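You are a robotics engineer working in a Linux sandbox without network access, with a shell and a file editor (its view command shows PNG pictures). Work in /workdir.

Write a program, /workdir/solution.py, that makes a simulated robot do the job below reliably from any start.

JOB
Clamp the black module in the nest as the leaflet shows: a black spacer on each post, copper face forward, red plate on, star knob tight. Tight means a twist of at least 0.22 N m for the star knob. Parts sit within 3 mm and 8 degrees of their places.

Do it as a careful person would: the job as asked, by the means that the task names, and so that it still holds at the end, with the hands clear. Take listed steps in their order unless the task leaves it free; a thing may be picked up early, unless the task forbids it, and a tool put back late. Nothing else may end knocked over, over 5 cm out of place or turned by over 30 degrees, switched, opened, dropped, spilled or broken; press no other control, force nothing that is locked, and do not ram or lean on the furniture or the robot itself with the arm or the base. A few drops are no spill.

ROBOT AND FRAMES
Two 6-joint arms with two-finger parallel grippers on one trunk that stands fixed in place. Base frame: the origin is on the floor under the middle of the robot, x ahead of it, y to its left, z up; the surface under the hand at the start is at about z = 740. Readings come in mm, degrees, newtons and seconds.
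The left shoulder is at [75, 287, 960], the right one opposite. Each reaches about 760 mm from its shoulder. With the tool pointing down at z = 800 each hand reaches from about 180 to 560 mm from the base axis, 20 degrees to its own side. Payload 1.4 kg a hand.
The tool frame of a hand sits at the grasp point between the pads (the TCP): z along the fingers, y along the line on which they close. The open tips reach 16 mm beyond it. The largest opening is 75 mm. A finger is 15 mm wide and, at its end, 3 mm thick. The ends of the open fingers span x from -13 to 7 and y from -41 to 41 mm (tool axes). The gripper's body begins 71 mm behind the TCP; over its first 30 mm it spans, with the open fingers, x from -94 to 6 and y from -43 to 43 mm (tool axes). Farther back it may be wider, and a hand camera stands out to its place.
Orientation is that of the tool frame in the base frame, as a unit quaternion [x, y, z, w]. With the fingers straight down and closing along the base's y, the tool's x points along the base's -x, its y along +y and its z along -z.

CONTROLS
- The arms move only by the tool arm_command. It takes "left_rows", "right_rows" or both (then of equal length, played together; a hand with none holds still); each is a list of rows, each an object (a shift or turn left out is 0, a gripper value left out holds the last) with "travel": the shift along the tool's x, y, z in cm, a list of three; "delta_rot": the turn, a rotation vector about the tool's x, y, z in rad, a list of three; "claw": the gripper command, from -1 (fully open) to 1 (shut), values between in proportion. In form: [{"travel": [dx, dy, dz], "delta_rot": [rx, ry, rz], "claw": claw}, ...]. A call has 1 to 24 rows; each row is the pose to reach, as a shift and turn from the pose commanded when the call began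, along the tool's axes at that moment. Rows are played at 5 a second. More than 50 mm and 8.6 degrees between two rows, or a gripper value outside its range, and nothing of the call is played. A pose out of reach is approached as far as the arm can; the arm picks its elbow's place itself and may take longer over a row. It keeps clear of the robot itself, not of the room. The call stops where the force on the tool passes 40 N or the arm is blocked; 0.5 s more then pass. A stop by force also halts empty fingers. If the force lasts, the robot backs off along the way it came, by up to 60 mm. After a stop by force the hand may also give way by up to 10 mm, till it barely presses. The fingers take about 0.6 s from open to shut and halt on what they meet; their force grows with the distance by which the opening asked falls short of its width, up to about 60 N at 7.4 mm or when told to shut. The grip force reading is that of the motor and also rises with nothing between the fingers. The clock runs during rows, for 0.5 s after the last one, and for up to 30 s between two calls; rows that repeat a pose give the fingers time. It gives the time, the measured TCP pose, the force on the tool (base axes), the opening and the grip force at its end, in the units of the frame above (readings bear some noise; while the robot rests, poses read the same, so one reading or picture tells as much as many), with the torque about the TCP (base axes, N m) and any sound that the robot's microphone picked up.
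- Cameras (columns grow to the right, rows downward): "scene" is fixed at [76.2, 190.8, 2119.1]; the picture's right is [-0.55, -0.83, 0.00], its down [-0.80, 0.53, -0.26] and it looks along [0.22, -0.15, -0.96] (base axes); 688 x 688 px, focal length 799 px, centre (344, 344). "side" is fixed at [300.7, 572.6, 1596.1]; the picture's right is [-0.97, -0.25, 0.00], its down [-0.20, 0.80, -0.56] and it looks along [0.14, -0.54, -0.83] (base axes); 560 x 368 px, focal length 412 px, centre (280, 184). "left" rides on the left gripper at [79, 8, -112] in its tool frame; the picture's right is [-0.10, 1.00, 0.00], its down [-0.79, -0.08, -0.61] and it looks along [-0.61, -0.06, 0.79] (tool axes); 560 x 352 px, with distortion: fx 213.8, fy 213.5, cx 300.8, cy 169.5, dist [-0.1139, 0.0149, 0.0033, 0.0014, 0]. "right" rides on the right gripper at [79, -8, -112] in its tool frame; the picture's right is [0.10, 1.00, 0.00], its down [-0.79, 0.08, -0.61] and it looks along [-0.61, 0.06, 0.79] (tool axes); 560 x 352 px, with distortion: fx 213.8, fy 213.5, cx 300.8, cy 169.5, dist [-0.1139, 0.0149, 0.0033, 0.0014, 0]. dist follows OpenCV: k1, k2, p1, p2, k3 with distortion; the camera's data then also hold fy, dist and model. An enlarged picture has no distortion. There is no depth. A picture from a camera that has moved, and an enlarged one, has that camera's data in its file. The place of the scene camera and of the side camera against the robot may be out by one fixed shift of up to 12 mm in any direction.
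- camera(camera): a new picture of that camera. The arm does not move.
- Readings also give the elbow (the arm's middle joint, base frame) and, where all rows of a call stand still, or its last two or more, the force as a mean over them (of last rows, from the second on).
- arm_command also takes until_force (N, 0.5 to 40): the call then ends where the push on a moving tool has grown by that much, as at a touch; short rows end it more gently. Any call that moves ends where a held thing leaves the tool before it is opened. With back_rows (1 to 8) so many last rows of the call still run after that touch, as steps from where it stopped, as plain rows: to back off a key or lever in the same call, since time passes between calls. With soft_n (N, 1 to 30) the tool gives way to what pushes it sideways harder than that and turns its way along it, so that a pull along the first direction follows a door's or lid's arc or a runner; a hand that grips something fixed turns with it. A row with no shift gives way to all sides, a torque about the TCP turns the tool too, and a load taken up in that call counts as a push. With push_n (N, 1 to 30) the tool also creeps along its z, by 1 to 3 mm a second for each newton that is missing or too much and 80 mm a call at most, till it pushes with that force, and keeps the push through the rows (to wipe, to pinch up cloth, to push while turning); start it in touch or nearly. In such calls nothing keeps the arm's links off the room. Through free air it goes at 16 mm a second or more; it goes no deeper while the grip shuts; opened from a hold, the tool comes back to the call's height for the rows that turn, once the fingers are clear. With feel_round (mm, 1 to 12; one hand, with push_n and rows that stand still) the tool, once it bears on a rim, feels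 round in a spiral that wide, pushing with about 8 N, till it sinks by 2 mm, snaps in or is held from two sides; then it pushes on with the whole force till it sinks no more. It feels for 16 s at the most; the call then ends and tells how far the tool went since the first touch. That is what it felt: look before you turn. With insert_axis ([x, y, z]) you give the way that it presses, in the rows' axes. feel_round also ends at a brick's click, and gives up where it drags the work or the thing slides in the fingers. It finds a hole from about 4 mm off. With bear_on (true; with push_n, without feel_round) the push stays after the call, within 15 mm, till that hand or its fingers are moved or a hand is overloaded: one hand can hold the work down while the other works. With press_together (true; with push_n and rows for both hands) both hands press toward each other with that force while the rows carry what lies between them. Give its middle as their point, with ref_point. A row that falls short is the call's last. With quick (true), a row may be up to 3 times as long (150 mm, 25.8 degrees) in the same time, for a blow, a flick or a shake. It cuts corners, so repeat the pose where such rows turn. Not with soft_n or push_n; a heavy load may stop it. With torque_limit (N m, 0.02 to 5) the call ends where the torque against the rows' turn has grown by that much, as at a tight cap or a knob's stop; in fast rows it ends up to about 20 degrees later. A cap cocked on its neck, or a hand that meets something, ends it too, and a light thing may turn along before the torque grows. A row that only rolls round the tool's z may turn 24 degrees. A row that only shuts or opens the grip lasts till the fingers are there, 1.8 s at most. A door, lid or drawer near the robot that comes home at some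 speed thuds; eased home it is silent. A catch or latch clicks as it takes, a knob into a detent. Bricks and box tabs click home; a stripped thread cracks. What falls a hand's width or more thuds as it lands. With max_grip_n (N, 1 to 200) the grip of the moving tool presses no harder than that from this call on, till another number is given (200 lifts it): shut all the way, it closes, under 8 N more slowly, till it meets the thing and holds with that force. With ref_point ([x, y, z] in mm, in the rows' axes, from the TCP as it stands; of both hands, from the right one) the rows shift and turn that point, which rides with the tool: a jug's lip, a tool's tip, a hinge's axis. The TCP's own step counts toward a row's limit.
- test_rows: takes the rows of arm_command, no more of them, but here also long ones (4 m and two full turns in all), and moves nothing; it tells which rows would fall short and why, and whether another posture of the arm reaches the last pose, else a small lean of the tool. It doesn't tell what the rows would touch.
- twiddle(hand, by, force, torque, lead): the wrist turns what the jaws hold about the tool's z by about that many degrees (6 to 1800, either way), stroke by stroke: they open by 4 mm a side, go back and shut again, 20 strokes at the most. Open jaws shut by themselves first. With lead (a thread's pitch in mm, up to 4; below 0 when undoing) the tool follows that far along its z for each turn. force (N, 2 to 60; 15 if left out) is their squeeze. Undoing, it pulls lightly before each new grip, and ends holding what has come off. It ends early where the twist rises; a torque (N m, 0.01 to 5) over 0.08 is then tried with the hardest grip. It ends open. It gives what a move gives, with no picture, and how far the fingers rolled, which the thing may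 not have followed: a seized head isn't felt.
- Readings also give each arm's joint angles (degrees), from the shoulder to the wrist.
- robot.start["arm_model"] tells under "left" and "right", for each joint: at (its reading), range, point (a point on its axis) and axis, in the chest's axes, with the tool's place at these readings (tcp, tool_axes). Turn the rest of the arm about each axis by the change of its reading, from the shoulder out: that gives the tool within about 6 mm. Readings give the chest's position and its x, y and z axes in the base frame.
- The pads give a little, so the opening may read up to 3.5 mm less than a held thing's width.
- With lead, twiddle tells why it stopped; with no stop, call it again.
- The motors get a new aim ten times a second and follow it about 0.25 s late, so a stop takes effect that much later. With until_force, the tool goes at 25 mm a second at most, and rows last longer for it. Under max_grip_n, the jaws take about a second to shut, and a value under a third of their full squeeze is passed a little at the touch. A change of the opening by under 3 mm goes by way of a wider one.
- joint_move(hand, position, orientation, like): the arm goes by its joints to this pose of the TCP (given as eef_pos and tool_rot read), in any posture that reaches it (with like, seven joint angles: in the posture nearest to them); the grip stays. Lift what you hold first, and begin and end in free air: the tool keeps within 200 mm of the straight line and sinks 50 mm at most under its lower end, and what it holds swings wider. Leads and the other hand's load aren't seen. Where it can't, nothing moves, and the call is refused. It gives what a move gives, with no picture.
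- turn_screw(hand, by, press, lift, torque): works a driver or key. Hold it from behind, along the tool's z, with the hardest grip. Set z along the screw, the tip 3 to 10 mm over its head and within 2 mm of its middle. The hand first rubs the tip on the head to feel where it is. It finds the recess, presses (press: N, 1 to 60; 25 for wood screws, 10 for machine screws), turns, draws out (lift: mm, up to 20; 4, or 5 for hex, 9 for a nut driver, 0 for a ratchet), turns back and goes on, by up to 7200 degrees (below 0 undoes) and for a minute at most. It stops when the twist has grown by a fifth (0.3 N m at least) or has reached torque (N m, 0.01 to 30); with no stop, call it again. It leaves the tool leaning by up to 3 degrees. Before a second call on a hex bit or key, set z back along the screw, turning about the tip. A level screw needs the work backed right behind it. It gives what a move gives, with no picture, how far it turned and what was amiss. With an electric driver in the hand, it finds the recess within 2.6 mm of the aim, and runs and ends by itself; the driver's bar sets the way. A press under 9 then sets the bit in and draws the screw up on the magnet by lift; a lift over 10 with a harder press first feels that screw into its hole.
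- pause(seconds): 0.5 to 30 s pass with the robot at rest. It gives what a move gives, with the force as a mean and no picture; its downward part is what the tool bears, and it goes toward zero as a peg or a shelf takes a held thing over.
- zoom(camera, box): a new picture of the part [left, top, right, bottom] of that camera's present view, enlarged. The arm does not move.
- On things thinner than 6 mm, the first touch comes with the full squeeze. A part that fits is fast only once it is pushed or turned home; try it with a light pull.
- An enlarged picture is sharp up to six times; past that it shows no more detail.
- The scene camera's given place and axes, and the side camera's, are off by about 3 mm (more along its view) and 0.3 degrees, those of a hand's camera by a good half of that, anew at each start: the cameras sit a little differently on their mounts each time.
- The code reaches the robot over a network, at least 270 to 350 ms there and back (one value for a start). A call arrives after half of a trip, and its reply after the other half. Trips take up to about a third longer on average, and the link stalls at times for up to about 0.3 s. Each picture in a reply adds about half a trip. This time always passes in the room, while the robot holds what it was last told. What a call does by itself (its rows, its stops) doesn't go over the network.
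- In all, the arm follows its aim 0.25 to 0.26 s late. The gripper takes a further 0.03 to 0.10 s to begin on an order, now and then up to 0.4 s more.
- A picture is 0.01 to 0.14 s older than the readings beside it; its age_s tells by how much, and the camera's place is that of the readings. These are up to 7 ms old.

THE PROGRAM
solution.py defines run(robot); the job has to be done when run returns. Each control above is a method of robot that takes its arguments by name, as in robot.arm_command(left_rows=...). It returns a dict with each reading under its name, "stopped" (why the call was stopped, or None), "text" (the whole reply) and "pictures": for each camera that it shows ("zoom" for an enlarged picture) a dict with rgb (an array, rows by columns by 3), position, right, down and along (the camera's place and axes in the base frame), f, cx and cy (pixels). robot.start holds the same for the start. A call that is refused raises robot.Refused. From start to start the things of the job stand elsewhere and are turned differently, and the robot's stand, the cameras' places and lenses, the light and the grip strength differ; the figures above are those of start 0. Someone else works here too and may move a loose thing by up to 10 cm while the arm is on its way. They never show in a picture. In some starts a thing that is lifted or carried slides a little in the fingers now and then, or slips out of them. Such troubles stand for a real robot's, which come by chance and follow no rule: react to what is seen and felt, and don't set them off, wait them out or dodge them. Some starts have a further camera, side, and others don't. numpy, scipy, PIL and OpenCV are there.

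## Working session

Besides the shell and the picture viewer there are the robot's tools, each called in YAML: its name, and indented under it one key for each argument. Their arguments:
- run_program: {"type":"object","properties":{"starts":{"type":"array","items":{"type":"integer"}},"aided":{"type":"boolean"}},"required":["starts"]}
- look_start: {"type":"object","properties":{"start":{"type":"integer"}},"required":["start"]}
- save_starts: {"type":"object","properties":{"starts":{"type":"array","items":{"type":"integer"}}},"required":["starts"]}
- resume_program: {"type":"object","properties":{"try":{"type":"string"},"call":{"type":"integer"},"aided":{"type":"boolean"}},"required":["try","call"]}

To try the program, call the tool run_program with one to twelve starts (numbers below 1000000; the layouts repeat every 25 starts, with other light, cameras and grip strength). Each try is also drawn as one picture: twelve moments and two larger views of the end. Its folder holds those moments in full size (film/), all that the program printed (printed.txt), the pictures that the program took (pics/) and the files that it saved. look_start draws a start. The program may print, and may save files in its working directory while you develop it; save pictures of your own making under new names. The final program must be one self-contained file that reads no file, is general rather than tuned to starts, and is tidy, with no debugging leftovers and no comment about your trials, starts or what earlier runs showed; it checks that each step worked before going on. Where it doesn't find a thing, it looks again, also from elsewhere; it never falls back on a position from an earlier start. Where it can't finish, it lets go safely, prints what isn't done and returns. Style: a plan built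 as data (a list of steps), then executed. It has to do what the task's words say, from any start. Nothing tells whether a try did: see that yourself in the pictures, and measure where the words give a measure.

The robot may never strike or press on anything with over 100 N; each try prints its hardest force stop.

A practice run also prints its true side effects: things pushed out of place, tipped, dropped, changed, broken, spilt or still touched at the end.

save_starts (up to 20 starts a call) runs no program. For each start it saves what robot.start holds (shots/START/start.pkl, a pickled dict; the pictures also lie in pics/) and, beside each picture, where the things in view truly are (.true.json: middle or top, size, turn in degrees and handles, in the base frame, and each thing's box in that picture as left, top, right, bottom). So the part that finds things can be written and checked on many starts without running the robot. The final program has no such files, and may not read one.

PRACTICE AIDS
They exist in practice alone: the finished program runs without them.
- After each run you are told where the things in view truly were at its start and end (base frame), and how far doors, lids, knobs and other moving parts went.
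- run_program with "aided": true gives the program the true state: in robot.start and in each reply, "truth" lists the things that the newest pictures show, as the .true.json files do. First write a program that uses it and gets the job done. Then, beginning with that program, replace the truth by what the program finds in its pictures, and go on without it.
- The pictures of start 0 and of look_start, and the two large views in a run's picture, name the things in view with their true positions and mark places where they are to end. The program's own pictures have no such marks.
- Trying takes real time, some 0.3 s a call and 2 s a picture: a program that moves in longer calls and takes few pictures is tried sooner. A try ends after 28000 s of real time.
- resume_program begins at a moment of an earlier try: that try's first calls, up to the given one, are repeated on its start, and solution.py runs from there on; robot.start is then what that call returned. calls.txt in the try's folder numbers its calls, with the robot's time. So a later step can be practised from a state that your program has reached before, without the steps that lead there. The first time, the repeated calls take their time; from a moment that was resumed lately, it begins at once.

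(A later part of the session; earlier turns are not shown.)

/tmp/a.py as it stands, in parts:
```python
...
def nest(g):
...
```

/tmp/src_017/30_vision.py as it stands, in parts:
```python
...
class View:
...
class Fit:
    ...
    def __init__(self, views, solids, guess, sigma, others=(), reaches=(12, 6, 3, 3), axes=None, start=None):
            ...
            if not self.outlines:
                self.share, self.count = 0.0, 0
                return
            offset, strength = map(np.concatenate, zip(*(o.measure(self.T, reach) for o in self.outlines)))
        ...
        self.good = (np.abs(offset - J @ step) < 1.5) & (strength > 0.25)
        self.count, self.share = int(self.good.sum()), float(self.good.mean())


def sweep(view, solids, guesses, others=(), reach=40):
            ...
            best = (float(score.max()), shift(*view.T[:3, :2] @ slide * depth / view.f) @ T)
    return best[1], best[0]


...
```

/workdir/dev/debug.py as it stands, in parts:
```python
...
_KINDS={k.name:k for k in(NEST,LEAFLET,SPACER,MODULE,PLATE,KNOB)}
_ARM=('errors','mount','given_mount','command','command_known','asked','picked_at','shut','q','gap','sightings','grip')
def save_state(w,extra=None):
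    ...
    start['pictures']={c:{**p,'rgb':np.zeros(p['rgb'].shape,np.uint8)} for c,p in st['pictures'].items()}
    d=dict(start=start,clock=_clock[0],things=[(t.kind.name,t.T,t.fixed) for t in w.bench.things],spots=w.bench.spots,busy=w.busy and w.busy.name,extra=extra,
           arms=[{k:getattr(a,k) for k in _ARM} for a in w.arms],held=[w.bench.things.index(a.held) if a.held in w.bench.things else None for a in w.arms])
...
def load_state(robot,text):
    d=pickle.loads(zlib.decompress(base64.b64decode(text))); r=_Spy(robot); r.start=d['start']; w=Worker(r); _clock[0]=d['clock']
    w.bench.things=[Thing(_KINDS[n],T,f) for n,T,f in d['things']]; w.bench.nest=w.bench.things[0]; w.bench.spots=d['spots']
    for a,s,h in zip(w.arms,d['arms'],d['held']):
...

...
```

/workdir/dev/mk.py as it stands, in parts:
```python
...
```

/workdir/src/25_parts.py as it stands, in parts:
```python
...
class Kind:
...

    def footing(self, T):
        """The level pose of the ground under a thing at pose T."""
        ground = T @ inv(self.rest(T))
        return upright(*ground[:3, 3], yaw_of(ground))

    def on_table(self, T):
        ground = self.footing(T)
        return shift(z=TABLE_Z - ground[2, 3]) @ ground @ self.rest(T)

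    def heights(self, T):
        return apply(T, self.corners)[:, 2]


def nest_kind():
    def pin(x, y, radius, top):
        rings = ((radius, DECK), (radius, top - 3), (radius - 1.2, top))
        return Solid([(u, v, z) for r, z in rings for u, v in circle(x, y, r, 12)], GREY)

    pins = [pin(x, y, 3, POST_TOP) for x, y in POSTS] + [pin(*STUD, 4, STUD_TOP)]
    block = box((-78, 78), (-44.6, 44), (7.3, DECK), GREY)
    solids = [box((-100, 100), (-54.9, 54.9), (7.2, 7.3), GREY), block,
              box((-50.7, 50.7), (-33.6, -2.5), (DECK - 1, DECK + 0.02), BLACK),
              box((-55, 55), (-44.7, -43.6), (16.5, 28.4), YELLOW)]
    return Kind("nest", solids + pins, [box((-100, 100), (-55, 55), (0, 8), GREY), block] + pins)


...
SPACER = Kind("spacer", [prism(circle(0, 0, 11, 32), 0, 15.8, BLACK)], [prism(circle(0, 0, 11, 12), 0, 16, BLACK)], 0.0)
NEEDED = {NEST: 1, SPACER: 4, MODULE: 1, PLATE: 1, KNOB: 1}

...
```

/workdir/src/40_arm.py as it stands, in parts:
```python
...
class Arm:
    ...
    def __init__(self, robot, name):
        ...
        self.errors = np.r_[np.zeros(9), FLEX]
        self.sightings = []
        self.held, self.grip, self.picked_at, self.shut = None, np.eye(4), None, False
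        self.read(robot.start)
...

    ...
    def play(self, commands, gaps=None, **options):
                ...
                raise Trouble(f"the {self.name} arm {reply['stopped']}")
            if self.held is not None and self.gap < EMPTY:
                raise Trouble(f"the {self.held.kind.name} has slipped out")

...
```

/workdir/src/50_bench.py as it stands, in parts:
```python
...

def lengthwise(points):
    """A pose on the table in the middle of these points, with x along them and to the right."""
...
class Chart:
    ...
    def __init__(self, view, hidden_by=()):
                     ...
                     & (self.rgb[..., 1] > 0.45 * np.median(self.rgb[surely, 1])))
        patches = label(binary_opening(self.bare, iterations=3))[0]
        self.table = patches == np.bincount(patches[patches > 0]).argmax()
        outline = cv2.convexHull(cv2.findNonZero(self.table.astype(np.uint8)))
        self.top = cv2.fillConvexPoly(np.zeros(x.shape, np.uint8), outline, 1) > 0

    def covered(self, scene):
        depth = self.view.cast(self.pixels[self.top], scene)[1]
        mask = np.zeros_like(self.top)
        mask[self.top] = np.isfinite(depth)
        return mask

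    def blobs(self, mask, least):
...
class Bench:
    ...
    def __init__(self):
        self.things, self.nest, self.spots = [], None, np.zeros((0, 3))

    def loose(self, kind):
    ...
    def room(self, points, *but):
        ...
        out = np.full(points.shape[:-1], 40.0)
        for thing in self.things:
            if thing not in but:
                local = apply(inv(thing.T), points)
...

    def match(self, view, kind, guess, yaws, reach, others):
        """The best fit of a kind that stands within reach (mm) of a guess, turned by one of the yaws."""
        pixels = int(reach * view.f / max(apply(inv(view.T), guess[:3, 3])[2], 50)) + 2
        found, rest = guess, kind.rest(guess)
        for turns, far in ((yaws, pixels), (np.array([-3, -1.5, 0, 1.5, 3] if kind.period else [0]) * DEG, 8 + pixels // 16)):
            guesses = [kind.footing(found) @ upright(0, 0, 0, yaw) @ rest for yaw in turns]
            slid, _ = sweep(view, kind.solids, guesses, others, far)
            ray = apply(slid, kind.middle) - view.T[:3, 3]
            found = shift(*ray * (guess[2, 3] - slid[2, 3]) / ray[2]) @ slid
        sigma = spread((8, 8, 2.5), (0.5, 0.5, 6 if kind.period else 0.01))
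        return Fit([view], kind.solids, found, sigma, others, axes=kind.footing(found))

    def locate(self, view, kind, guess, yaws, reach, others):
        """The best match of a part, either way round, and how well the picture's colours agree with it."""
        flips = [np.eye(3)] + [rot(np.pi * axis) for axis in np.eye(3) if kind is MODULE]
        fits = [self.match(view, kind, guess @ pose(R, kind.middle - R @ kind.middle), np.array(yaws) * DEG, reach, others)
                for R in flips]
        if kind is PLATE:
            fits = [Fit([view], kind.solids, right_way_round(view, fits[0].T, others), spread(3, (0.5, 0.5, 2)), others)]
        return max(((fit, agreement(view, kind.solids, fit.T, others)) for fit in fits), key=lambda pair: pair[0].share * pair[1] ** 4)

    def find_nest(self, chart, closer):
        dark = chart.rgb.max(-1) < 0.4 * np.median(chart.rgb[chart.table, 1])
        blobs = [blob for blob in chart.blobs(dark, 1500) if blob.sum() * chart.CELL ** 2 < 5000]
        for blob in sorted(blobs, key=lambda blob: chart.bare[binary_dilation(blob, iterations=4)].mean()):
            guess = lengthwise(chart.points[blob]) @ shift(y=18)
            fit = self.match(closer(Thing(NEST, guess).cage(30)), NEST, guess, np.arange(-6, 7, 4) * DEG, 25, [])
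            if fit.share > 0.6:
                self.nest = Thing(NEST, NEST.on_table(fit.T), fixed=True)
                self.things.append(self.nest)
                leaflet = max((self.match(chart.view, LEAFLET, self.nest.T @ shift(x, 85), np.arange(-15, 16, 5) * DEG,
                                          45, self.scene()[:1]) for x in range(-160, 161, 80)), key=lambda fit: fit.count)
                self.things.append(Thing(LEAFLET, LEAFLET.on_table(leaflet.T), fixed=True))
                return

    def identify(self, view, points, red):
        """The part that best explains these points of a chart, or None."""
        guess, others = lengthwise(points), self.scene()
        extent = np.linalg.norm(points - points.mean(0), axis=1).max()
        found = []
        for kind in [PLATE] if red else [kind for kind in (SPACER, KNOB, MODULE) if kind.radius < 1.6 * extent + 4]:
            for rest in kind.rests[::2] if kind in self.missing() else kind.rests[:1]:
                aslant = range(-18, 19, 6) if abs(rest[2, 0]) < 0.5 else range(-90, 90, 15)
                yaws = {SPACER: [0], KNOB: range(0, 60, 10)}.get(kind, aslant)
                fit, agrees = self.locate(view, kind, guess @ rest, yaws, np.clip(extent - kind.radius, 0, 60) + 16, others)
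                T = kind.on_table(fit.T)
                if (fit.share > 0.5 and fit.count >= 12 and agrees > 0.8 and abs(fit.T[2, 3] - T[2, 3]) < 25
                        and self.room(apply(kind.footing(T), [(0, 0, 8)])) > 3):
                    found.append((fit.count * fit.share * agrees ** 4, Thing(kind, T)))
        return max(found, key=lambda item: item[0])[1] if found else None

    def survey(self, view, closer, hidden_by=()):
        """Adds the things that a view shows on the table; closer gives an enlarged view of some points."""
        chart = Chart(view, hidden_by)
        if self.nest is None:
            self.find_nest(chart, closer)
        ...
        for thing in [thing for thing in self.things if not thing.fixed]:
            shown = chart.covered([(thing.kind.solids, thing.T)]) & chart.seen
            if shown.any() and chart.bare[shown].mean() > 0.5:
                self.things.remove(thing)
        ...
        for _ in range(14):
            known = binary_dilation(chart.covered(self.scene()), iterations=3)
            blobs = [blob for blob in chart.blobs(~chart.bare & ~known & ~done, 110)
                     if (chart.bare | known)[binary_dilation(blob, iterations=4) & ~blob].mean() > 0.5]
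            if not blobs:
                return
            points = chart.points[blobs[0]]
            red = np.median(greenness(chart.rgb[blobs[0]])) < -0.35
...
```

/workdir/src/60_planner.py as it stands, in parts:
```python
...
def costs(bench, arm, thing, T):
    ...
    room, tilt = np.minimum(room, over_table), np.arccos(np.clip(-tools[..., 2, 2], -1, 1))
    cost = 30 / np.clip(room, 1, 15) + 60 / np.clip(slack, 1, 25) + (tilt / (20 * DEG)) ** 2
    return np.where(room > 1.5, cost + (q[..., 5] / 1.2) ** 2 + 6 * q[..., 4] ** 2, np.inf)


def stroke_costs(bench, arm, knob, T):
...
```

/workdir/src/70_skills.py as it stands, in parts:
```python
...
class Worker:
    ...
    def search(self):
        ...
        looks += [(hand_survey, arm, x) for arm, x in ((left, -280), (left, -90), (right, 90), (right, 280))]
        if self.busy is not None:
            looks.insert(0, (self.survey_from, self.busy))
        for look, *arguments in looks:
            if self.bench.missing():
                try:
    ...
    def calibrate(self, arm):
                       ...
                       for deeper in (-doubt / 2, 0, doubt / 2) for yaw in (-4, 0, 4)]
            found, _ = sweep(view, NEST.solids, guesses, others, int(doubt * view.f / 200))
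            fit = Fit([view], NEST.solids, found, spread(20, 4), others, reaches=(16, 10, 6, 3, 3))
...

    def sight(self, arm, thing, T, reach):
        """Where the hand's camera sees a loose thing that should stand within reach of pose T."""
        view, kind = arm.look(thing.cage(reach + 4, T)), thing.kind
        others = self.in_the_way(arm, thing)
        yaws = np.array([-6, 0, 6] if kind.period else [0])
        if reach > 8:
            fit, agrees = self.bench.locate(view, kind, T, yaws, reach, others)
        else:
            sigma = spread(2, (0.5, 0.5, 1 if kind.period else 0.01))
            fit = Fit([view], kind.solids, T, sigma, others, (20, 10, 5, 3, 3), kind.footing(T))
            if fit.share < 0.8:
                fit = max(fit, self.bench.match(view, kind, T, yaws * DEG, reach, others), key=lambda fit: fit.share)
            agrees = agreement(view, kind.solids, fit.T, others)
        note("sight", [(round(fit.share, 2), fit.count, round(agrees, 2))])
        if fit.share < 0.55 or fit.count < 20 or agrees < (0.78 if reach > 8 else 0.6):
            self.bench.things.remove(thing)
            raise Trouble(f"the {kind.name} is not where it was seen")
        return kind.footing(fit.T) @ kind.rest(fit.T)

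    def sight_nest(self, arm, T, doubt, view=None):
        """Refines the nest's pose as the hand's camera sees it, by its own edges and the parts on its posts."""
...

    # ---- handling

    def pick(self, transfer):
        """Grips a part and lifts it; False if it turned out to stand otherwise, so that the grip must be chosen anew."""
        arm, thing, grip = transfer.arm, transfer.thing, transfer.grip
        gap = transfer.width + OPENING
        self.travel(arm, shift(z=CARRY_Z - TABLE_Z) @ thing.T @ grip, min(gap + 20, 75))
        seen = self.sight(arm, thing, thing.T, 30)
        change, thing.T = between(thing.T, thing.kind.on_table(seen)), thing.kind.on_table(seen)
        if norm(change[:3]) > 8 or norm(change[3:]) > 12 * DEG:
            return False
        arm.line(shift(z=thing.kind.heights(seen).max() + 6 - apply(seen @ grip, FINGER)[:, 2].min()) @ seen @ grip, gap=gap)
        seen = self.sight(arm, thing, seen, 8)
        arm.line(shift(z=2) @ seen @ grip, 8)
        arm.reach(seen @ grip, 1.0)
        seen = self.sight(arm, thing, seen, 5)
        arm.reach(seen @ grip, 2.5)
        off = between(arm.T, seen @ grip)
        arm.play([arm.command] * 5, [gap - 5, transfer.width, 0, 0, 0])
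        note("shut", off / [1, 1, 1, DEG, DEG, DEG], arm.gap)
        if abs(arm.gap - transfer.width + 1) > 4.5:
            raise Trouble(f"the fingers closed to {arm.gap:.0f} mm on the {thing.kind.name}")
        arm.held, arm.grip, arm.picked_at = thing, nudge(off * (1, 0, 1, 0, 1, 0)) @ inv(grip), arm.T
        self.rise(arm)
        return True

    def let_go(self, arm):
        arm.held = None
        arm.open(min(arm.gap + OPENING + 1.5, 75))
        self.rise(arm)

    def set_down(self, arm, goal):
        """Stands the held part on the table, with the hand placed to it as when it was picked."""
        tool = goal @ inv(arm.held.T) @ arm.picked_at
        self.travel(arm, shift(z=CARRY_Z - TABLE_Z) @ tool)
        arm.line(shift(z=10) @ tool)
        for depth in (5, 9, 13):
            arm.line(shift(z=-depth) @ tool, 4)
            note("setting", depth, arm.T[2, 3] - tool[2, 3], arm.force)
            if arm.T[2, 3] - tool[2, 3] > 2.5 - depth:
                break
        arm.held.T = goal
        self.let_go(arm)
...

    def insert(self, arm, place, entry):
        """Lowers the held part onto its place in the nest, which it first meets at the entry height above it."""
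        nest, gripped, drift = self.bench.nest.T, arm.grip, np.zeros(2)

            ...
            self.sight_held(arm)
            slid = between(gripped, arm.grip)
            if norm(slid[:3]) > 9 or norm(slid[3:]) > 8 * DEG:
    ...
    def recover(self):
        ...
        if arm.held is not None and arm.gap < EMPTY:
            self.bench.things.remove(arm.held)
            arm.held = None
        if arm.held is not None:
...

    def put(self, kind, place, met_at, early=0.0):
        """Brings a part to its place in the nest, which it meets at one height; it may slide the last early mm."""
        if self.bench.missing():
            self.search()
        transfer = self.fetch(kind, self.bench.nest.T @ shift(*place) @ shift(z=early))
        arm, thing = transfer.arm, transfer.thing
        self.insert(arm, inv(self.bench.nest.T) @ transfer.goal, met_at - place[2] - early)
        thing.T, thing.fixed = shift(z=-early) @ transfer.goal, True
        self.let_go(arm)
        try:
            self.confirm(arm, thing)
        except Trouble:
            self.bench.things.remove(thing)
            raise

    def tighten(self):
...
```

View /tmp/a.png

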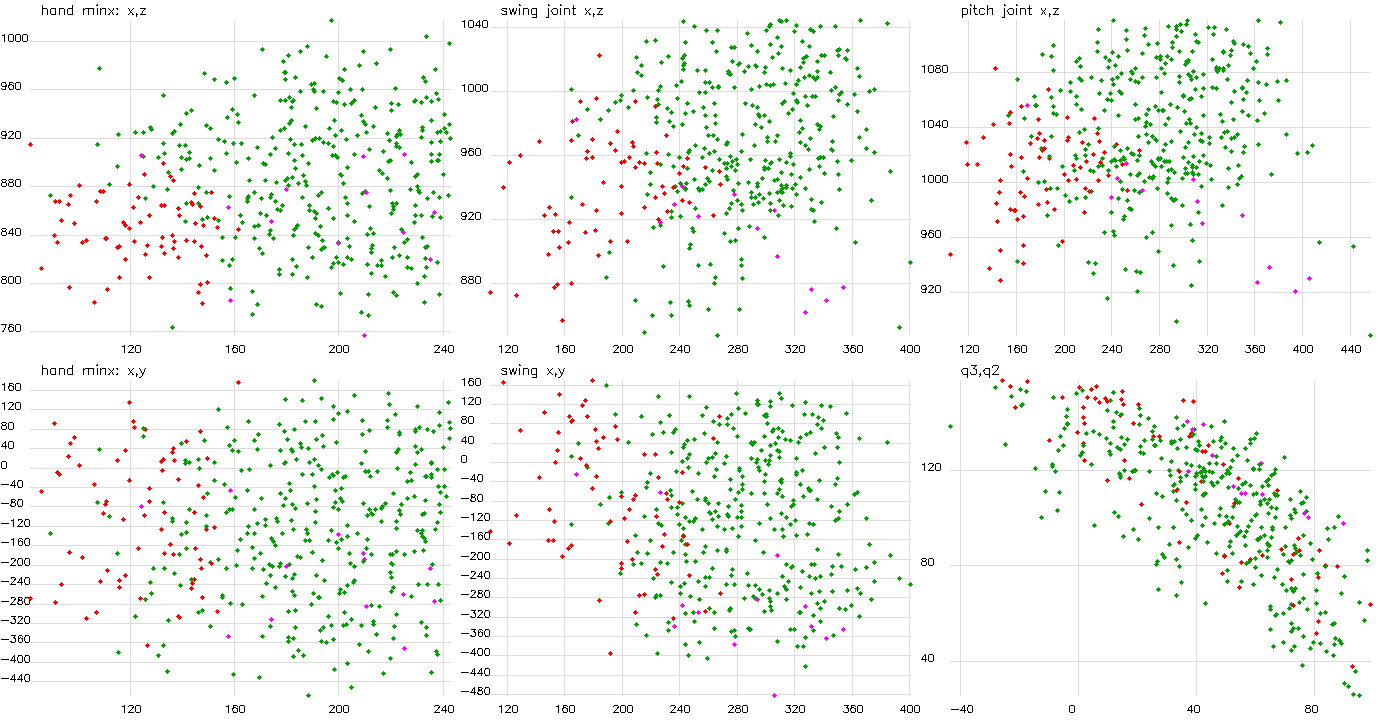

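```bash
cd /workdir && cat > dev/p7.py <<'E'
def run(robot):
    class S(_Spy):
        def __getattr__(s,n):
            def f(**k):
                out=_Spy.__getattr__(s,n)(**k); s.last=out; return out
            return f
    r=S(robot); w=Worker(r); arm=w.arms[1]
    w.busy=w.arms[0]; w.park()
    M=upright(270,-27,TABLE_Z,-48*DEG)@MODULE.rests[2]; T=M@GRIPS[MODULE].T[6,7]
    w.travel(arm,shift(z=170)@T,53)
    for z in (120,80,50,170):
        arm.line(shift(z=z)@T,8); print(z,between(arm.T,shift(z=z)@T),arm.force,{k:v for k,v in r.last.items() if not k.startswith(('left','right','chest','text','pic'))},[l for l in r.last['text'].split('\n') if not l.startswith(('left_','right_','chest'))])
E
python3 dev/mk.py dev/debug.py dev/p7.py
cat >> /tmp/t.py <<'E'
B2=np.r_[hand_points(53),filled([box((-80,-8),(-36,36),(-205,-100),BLACK)],35)]
for name,P in (('hand',hand_points(53)),('hand+wrist',B2)):
  for X,Z in ((155,885),(160,890),(165,900),(170,910)):
    c=np.array([[np.maximum(p[:,0]-X,p[:,2]-Z).min(),'every row' in t] for T,q,t in D if 'every row' in t or "robot's body" in t and 'no clear' in t for p in [apply(arm.chain.tool(q),P)]])
    print(name,X,Z,'bad but allowed',np.sort(c[(c[:,1]==0)&(c[:,0]>1.5),0]),'good but barred',((c[:,1]==1)&(c[:,0]<1.5)).sum())
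E
python3 /tmp/t.py
```

```text
1563 lines
[198.92  83.44 888.09] [205.03 100.31 959.89]
hand 155 885 bad but allowed [6.48] good but barred 33
hand 160 890 bad but allowed [] good but barred 47
hand 165 900 bad but allowed [] good but barred 61
hand 170 910 bad but allowed [] good but barred 77
hand+wrist 155 885 bad but allowed [6.48] good but barred 35
hand+wrist 160 890 bad but allowed [] good but barred 51
hand+wrist 165 900 bad but allowed [] good but barred 66
hand+wrist 170 910 bad but allowed [] good but barred 81
```

run_program:
  starts: [53]

```text
start 53: the program ran to its end; ended at 24 s after 10 calls; force stops 0; side effects: none; picture: runs/024_start53/film.png
truly, at the start (base frame, mm): sample module middle [339.0, -299.0, 761.0], turned -109.0 degrees; clamp plate middle [485.0, -368.0, 750.0], turned 69.0 degrees; nest spacer middle [317.0, -129.0, 748.0], turned -82.0 degrees; nest spacer middle [417.0, 126.0, 748.0], turned 121.0 degrees; nest spacer middle [489.0, 247.0, 748.0], turned 35.0 degrees; nest spacer middle [338.0, 124.0, 748.0], turned 149.0 degrees; star knob middle [343.0, -210.0, 757.0], turned -21.0 degrees; nest leaflet middle [636.0, -32.0, 873.0], turned -90.0 degrees
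truly, at the end (base frame, mm): sample module middle [339.0, -299.0, 761.0], turned -109.0 degrees; clamp plate middle [485.0, -368.0, 750.0], turned 69.0 degrees; nest spacer middle [317.0, -129.0, 748.0], turned -82.0 degrees; nest spacer middle [417.0, 126.0, 748.0], turned 121.0 degrees; nest spacer middle [489.0, 247.0, 748.0], turned 35.0 degrees; nest spacer middle [338.0, 124.0, 748.0], turned 149.0 degrees; star knob middle [343.0, -210.0, 757.0], turned -21.0 degrees; electronic load middle [383.0, 670.0, 799.0], turned -90.0 degrees; nest leaflet middle [636.0, -32.0, 873.0], turned -90.0 degrees
120 [ 0.2  0.3 -0.3 -0.   0.   0. ] [ 0.2 -0.4  1.5] {'stopped': None, 'time_s': 18.1} ['time_s: 18.1', "right joints allow a turn about the tool's z of: [180.0, -60.0]"]
80 [-10.9   0.2  19.3  -0.    0.    0. ] [-0.1  0.9  2.3] {'stopped': None, 'time_s': 19.8} ['time_s: 19.8', "right hand out of reach, approached as far as the arm can: row 4 (row 4: the arm would meet the robot's body; short by 12.0 mm and 0.0 degrees)", "right joints allow a turn about the tool's z of: [0.0, -30.0]"]
50 [-26.1   0.9  46.1  -0.    0.   -0. ] [0.5 0.6 0.7] {'stopped': None, 'time_s': 21.4} ['time_s: 21.4', "right hand out of reach, approached as far as the arm can: row 4 (row 4: the arm would meet the robot's body; short by 4.0 mm and 0.0 degrees)", "right joints allow a turn about the tool's z of: [0.0, -30.0]"]
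170 [-15.4   1.7  27.8   0.    0.    0. ] [-0.6 -1.8 -2. ] {'stopped': None, 'time_s': 23.9} ['time_s: 23.9', 'right hand out of reach, approached as far as the arm can: row 8 (row 8: joint 4 at its end (1 is at the shoulder); short by 6.0 mm and 0.0 degrees)', "right joints allow a turn about the tool's z of: [10.0, -60.0]"]
```

```bash
cd /workdir && cat > dev/sub.py <<'E'
def sub(p,*pairs):
    s=open(p).read()
    for a,b in pairs:
        assert s.count(a)==1,(p,a,s.count(a))
        s=s.replace(a,b)
    open(p,'w').write(s)
def block(p,start,end,new):
    s=open(p).read(); assert s.count(start)==1,(start,s.count(start))
    a=s.index(start); b=s.index(end,a) if end else len(s)
    open(p,'w').write(s[:a]+new+s[b:])
E
python3 - <<'E'
exec(open('dev/sub.py').read())
block('src/25_parts.py','    def footing(self, T):','def nest_kind','''    def footing(self, T):
        """The level pose of the ground under a thing at pose T."""
        ground = T @ inv(self.rest(T))
        return upright(*ground[:3, 3], yaw_of(ground))

    def levelled(self, T):
        """A measured pose made level, unless it is clearly askew."""
        return self.footing(T) @ self.rest(T) if tilt_of(T @ inv(self.rest(T))) < 4 * DEG else T

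    def settled(self, T):
        """A measured pose set on the table, unless it clearly lies on something else."""
        T = self.levelled(T)
        above = self.heights(T).min() - TABLE_Z
        return shift(z=-above) @ T if above < 12 else T

    def heights(self, T):
        return apply(T, self.corners)[:, 2]

    def turned(self, T, degrees):
        """A pose turned about the thing's middle by a rotation vector in the base's axes."""
        R, middle = rot(np.multiply(degrees, DEG)), apply(T, self.middle)
        return pose(R, middle - R @ middle) @ T


''')
sub('src/25_parts.py',('NEEDED = {','TRUNK = Kind("trunk", [], [box((-100, 163), (-600, 600), (600, 893), UNKNOWN)])\nNEEDED = {'))

sub('src/40_arm.py',
('self.held, self.grip, self.picked_at, self.shut = None, np.eye(4), None, False','self.held, self.grip, self.first_grip, self.shut = None, np.eye(4), np.eye(4), False'),
('        self.sightings = []\n','        self.sightings, self.failed_at = [], []\n'),
('''            if self.held is not None and self.gap < EMPTY:
''','''            if "out of reach" in reply["text"]:
                short = norm(between(self.chain.tool(self.q), self.asked)[:3])
                note("SHORT", short)
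                self.forget_command()
                if short > 20:
                    raise Trouble(f"the {self.name} arm falls short of its aim")
            if self.held is not None and self.gap < EMPTY:
'''))

sub('src/50_bench.py',
('''        patches = label(binary_opening(self.bare''','''        light = self.rgb.max(-1)
        self.dark = light < 0.4 * np.median(self.rgb[surely, 1])
        self.reddish = self.rgb[..., 0] > 1.3 * self.rgb[..., 1] + 5
        patches = label(binary_opening(self.bare'''),
('''        self.table = patches == np.bincount(patches[patches > 0]).argmax()
        outline = cv2.convexHull(cv2.findNonZero(self.table.astype(np.uint8)))
''','''        table = patches == np.bincount(patches[patches > 0]).argmax()
        outline = cv2.convexHull(cv2.findNonZero(table.astype(np.uint8)))
'''),
('''    def covered(self, scene):
        depth = self.view.cast(self.pixels[self.top], scene)[1]
        mask = np.zeros_like(self.top)
        mask[self.top] = np.isfinite(depth)
        return mask
''','''    def colours(self, scene):
        """The colour that a scene should give each cell."""
        colours = np.full(self.top.shape, GREEN)
        colours[self.top] = self.view.cast(self.pixels[self.top], scene)[0]
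        return colours
'''),
('''        self.things, self.nest, self.spots = [], None, np.zeros((0, 3))
''','''        self.things, self.nest, self.spots, self.fallen = [], None, np.zeros((0, 3)), set()

    def lose(self, thing):
        """Gives up a part that has fallen, and may now lie anyhow and anywhere."""
        self.things.remove(thing)
        self.fallen.add(thing.kind)

    def may_lie_askew(self, kind):
        return kind in self.fallen and kind in (MODULE, PLATE)
'''),
('''        for thing in self.things:
            if thing not in but:''','''        for thing in self.things + [Thing(TRUNK, np.eye(4))]:
            if thing not in but:'''),
('''        dark = chart.rgb.max(-1) < 0.4 * np.median(chart.rgb[chart.table, 1])
        blobs = [blob for blob in chart.blobs(dark, 1500)''','''        blobs = [blob for blob in chart.blobs(chart.dark, 1500)'''),
('np.arange(-6, 7, 4) * DEG, 25','range(-6, 7, 4), 25'),
('np.arange(-15, 16, 5) * DEG,','range(-15, 16, 5),'),
('NEST.on_table(fit.T)','on_table(fit.T)'),('LEAFLET.on_table(leaflet.T)','on_table(leaflet.T)'),
('def lengthwise(points):','''def on_table(T):
    return upright(T[0, 3], T[1, 3], TABLE_Z, yaw_of(T))


def lengthwise(points):'''),
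('''            shown = chart.covered([(thing.kind.solids, thing.T)]) & chart.seen
''','''            shown = (chart.colours([(thing.kind.solids, thing.T)]) != GREEN) & chart.seen
'''),
('''            known = binary_dilation(chart.covered(self.scene()), iterations=3)
''','''            expected = chart.colours(self.scene())
            known = binary_dilation(expected != GREEN, iterations=3)
            if any(map(self.may_lie_askew, self.missing())):
                known &= ~(chart.reddish & (expected <= BLACK) | chart.dark & (expected <= GREY))
'''),
('''            if not blobs:
                return
''','''            if not blobs or not self.missing():
                return
'''))
block('src/50_bench.py','    def match(self','    def find_nest','''    def match(self, view, kind, guess, yaws, reach, others):
        """The best fit of a kind that lies within reach (mm) of a guess, turned by one of the yaws (degrees)."""
        def at_height(T, z):
            ray = apply(T, kind.middle) - view.T[:3, 3]
            return shift(*ray * (z - T[2, 3]) / ray[2]) @ T

        pixels = int(reach * view.f / max(apply(inv(view.T), guess[:3, 3])[2], 50)) + 2
        found = guess
        for turns, far in ((yaws, pixels), ([-3, -1.5, 0, 1.5, 3] if kind.period else [0], 8 + pixels // 16)):
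            found = at_height(sweep(view, kind.solids, [kind.turned(found, (0, 0, yaw)) for yaw in turns], others, far), guess[2, 3])
        sigma = spread((8, 8, 2.5), (0.5, 0.5, 6 if kind.period else 0.01))
        fit = Fit([view], kind.solids, found, sigma, others, axes=kind.footing(found))
        if fit.share < 0.9 and self.may_lie_askew(kind):
            leaning = [kind.turned(found, (*lean, 0)) for lean in np.r_[[(0, 0)], circle(0, 0, 13, 6), circle(0, 0, 28, 12)]]
            for raised in (-15, 0, 15, 30, 45):
                guesses = [at_height(T, guess[2, 3] + raised) for T in leaning]
                guesses = [T for T in guesses if TABLE_Z - 10 < kind.heights(T).min() < TABLE_Z + STUD_TOP]
                if guesses:
                    wide = Fit([view], kind.solids, sweep(view, kind.solids, guesses, others, pixels // 2 + 8),
                               spread(10, 10), others, (16, 12, 8, 5, 3, 3))
                    fit = wide if wide.merit > 1.2 * fit.merit and kind.heights(wide.T).min() > TABLE_Z - 10 else fit
        return fit

    def locate(self, view, kind, guess, yaws, reach, others, trust=1.0):
        """The best match of a part, any way round, and how well the picture's colours agree with it.

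        The way round that was guessed is kept unless another matches more than trust times as well.
        """
        flips = [np.eye(3)] + [rot(np.pi * axis) for axis in np.eye(3) if kind is MODULE]
        fits = [self.match(view, kind, guess @ pose(R, kind.middle - R @ kind.middle), yaws, reach, others) for R in flips]
        if kind is PLATE:
            fits = [Fit([view], kind.solids, right_way_round(view, fits[0].T, others), spread(3, (0.5, 0.5, 2)), others)]
        matches = [(fit, agreement(view, kind.solids, fit.T, others)) for fit in fits]
        return max(matches, key=lambda match: match[0].merit * match[1] ** 4 * (trust if match[0] is fits[0] else 1))

''')
block('src/50_bench.py','    def identify(self','    def survey(','''    def identify(self, view, points, red):
        """The missing part that best explains these points of a chart, or None."""
        guess, others = lengthwise(points), self.scene()
        extent = np.linalg.norm(points - points.mean(0), axis=1).max()
        found = []
        for kind in self.missing():
            if (kind is PLATE) != red or kind is not PLATE and kind.radius > 1.6 * extent + 4:
                continue
            yaws = {SPACER: [0], KNOB: range(0, 60, 10)}.get(kind, range(-18, 19, 6))
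            reach = np.clip(extent - kind.radius, 0, 60) + 16
            if kind in (MODULE, PLATE) and kind in self.lost:
                yaws, reach = range(-90, 90, 9), reach + 25
            for rest in kind.rests[::2] if kind in self.lost else kind.rests[:1]:
                fit, agrees = self.locate(view, kind, guess @ rest, yaws, reach, others)
                T = kind.settled(fit.T)
                if fit.share > 0.5 and fit.count >= 12 and agrees > 0.8 and self.room(apply(T, [kind.middle])) > 3:
                    found.append((fit.merit * agrees ** 4, Thing(kind, T)))
        return max(found, key=lambda item: item[0])[1] if found else None

''')
# one set does for both
s=open('src/50_bench.py').read()
s=s.replace("if kind in (MODULE, PLATE) and kind in self.lost:","if self.may_lie_askew(kind):").replace("kind.rests[::2] if kind in self.lost else","kind.rests[::2] if kind in self.fallen else")
open('src/50_bench.py','w').write(s)

sub('src/30_vision.py',
('                self.share, self.count = 0.0, 0\n','                self.share, self.count, self.merit = 0.0, 0, 0.0\n'),
('''        self.count, self.share = int(self.good.sum()), float(self.good.mean())
''','''        self.count, self.share = int(self.good.sum()), float(self.good.mean())
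        self.merit = np.sqrt(self.count) * self.share ** 2
'''),
('    return best[1], best[0]\n','    return best[1]\n'))

sub('src/60_planner.py',
('''    cost = 30 / np.clip(room, 1, 15) + 60 / np.clip(slack, 1, 25) + (tilt / (20 * DEG)) ** 2
''','''    cost = 30 / np.clip(room, 1, 15) + 60 / np.clip(slack, 1, 25) + (tilt / (20 * DEG)) ** 2
    for failed in arm.failed_at:
        cost += 10 * (np.abs(q - failed).max(-1) < 8 * DEG)
'''))

s=open('src/70_skills.py').read().replace('found, _ = sweep','found = sweep'); open('src/70_skills.py','w').write(s)
block('src/70_skills.py','    def sight(self','    def sight_nest','''    def sight(self, arm, thing, T, reach):
        """Where the hand's camera sees a loose thing that should lie within reach of pose T."""
        view, kind = arm.look(thing.cage(reach + 4, T)), thing.kind
        others, yaws = self.in_the_way(arm, thing), [-6, 0, 6] if kind.period else [0]
        if reach > 8:
            fit, agrees = self.bench.locate(view, kind, T, yaws, reach, others, trust=1.15)
        else:
            tilt = 3 if self.bench.may_lie_askew(kind) else 0.5
            fit = Fit([view], kind.solids, T, spread(2, (tilt, tilt, 1 if kind.period else 0.01)), others,
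                      (20, 10, 5, 3, 3), kind.footing(T))
            if fit.share < 0.8:
                fit = max(fit, self.bench.match(view, kind, T, yaws, reach, others), key=lambda fit: fit.merit)
            agrees = 1.0 if fit.share > 0.8 else agreement(view, kind.solids, fit.T, others)
        note("sight", [(round(fit.share, 2), fit.count, round(agrees, 2))])
        if fit.share < 0.55 or fit.count < 20 or agrees < (0.78 if reach > 8 else 0.6):
            self.bench.things.remove(thing)
            raise Trouble(f"the {kind.name} is not where it was seen")
        return kind.levelled(fit.T)

''')
block('src/70_skills.py','    def pick(self','    def insert(','''    def pick(self, transfer):
        """Grips a part and lifts it; False if it turned out to lie otherwise, so that the grip must be chosen anew."""
        arm, thing, grip = transfer.arm, transfer.thing, transfer.grip
        kind, gap = thing.kind, transfer.width + OPENING
        self.travel(arm, shift(z=CARRY_Z - TABLE_Z) @ thing.T @ grip, min(gap + 20, 75))
        seen = self.sight(arm, thing, thing.T, 30)
        change, thing.T = between(thing.T, kind.settled(seen)), kind.settled(seen)
        if norm(change[:3]) > 8 or norm(change[3:]) > 12 * DEG:
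            return False
        rest = kind.rest(seen)
        over = kind.heights(rest).max() + 6 - apply(rest @ grip, FINGER)[:, 2].min()
        arm.line(seen @ shift(*rest[2, :3] * over) @ grip, gap=gap)
        seen = self.sight(arm, thing, seen, 8)
        arm.line(seen @ shift(*rest[2, :3] * 2) @ grip, 8)
        arm.reach(seen @ grip, 1.0)
        seen = self.sight(arm, thing, seen, 5)
        arm.reach(seen @ grip, 2.5)
        off = between(arm.T, seen @ grip)
        if norm(off[:3]) > 7:
            raise Trouble(f"the fingers do not get round the {kind.name}")
        arm.play([arm.command] * 5, [gap - 5, transfer.width, 0, 0, 0])
        note("shut", off / [1, 1, 1, DEG, DEG, DEG], arm.gap)
        if abs(arm.gap - transfer.width + 1) > 4.5:
            raise Trouble(f"the fingers closed to {arm.gap:.0f} mm on the {kind.name}")
        arm.held = thing
        arm.grip = arm.first_grip = nudge(off * (1, 0, 1, 0, 1, 0)) @ inv(grip)
        self.rise(arm)
        return True

    def let_go(self, arm):
        arm.held = None
        arm.open(min(arm.gap + OPENING + 1.5, 75))
        self.rise(arm)

    def set_down(self, arm, goal):
        """Lowers the held part at a free pose until the table holds it back, and lets go."""
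        tool = goal @ inv(arm.first_grip)
        self.travel(arm, shift(z=CARRY_Z - TABLE_Z) @ tool)
        arm.line(shift(z=14) @ tool)
        for depth in range(2, 20, 5):
            arm.line(shift(z=-depth) @ tool, 4)
            note("setting", depth, arm.T[2, 3] - tool[2, 3], arm.force)
            if arm.T[2, 3] - tool[2, 3] > 3 - depth:
                break
        arm.held.T = goal
        self.let_go(arm)

    def fetch(self, kind, goal):
        """Takes a loose part into a hand that can bring it to its goal."""
        for _ in range(10):
            if not self.bench.loose(kind):
                raise Trouble(f"no {kind.name} is to be seen")
            transfer = choose(self.bench, self.arms, self.bench.loose(kind), goal)
            arm, tool = transfer.arm, transfer.thing.T @ transfer.grip
            note("transfer", kind.name, arm.name, transfer.final, round(np.arccos(-tool[2, 2]) / DEG), transfer.cost, transfer.thing.T[:3, 3], transfer.thing.T[2, :3] * 10)
            try:
                picked = self.pick(transfer)
            except Trouble:
                arm.failed_at += [arm.roughly(tool)] * (arm.held is None)
                raise
            if picked and transfer.final:
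                return transfer
            if picked:
                self.set_down(arm, transfer.goal)
        raise Trouble(f"the {kind.name} cannot be brought within reach")

''')
sub('src/70_skills.py',
('nest, gripped, drift = self.bench.nest.T, arm.grip, np.zeros(2)','nest, drift = self.bench.nest.T, np.zeros(2)'),
('between(gripped, arm.grip)','between(arm.first_grip, arm.grip)'),
('''            self.bench.things.remove(arm.held)
''','''            self.bench.lose(arm.held)
'''),
('''        if self.busy is not None:
            looks.insert(0, (self.survey_from, self.busy))
        for look, *arguments in looks:
''','''        if self.busy is not None and not self.bench.fallen:
            looks.insert(0, (self.survey_from, self.busy))
        for look, *arguments in looks:
'''))
block('src/70_skills.py','    def put(self','    def tighten','''    def put(self, kind, place, met_at, early=0.0):
        """Brings a part to its place in the nest, which it meets at one height; it may slide the last early mm."""
        bench = self.bench
        goal = bench.nest.T @ shift(*place)
        if kind in bench.fallen and kind in bench.missing():
            bench.things.append(Thing(kind, goal, fixed=True))
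            with suppress(Trouble):
                return self.keep(self.busy or self.arms[0], bench.things[-1])
        if bench.missing():
            self.search()
        transfer = self.fetch(kind, shift(z=early) @ goal)
        arm, thing = transfer.arm, transfer.thing
        self.insert(arm, inv(bench.nest.T) @ transfer.goal, met_at - place[2] - early)
        thing.T, thing.fixed = shift(z=-early) @ transfer.goal, True
        self.let_go(arm)
        self.keep(arm, thing)

''')
sub('src/70_skills.py',('''    # ---- handling
''','''    def keep(self, arm, thing):
        """Counts a part as in its place only if it is seen there."""
        try:
            self.confirm(arm, thing)
        except Trouble:
            self.bench.lose(thing)
            raise

    # ---- handling
'''))
sub('dev/debug.py',("'picked_at'","'first_grip','failed_at'"),("spots=w.bench.spots,","spots=w.bench.spots,fallen=[k.name for k in w.bench.fallen],"),("w.bench.spots=d['spots']","w.bench.spots=d['spots']; w.bench.fallen={_KINDS[n] for n in d.get('fallen',())}"))
E
python3 dev/mk.py dev/debug.py; cat dev/refit_module.py
```

```text
1625 lines
import sys; sys.path.insert(0,'/workdir/dev')
from lib import *
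recs=pickle.load(open('/tmp/modrecs.pkl','rb'))[::1]
def bev(xs,ys,zs,b,colour):
    lo,hi=np.array([xs,ys,zs],float).T; pts=[]
    for c in itertools.product(*zip(lo,hi)):
        s=np.sign((lo+hi)/2-c)
        pts+=[c+b*s*(1-e) for e in np.eye(3)]
    return Solid(pts,colour)
P=np.array([[-45,45,-8.4,10.1,0,41.55],[-41.5,41.5,-7.1,8.2,40,41.6],[31.9,45.3,-9.4,-2.5,8.5,41.58],[-44.9,32,-9.2,-8.3,2,40.5],[-44.3,31.3,-9.8,-8.4,4,37]],float)
C=[BLACK,WHITE,WHITE,WHITE,COPPER]
def model(P): return [bev(*P[0].reshape(3,2),0.9,BLACK)]+[box(*p.reshape(3,2),c) for p,c in zip(P[1:],C[1:])]
sig=np.array([[.02,.02,.5,.5,.02,.3],[1,1,1,1,.001,.3],[1,.3,.5,1,3,.3],[.5,.5,.3,.001,1,1],[1,1,.3,.001,1,1]]).ravel(); P0=P.copy()
Ts=[r[3] for r in recs]
for it in range(4):
    S=model(P); H=np.diag(sig**-2.); g=-(P-P0).ravel()/sig**2; sh=[]
    for i,(run,n,v,T0) in enumerate(recs):
        eye=apply(inv(T0),v.T[:3,3]); 
        f=Fit([v],S,T0,spread(2,(.4,.4,1)),[],(8,4,3),start=Ts[i]); Ts[i]=f.T; o=f.outlines[0]
        off,st=o.measure(f.T,4); J=o.slopes(f.T); sh.append(f.share)
        A=np.zeros((len(off),P.size))
        for k in range(len(off)):
            b=P[o.owner[k]].reshape(3,2); u=np.clip((o.points[k]-b[:,0])/(b[:,1]-b[:,0]),0,1)
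            A[k,o.owner[k]*6:o.owner[k]*6+6]=np.c_[J[k,:3]*(1-u),J[k,:3]*u].ravel()
        w=np.clip((st-.15)/.3,0,1)/(1+(off/1.5)**2)**2/1.5**2
        B=(J.T*w)@J+np.diag(spread(2,(.4,.4,1))**-2.); K=(A.T*w)@J@np.linalg.inv(B)
        H+=(A.T*w)@A-K@(J.T*w)@A; g+=(A.T*w)@off-K@((J.T*w)@off-between(T0,f.T)/spread(2,(.4,.4,1))**2)
    P+=np.linalg.solve(H,g).reshape(P.shape)
    P[1,5]=max(P[1,5],P[0,5]+.05); P[2,5]=max(P[2,5],P[0,5]+.03); P[2,1]=max(P[2,1],P[0,1]+.03)
    print(np.mean(sh),np.min(sh)); 
print(P, np.sqrt(np.diag(np.linalg.inv(H))).reshape(P.shape))
d=np.array([between(r[3],T)/[1,1,1,DEG,DEG,DEG] for r,T in zip(recs,Ts)]); print(d.mean(0),d.std(0), np.mean([T[2,3] for T in Ts]))
```

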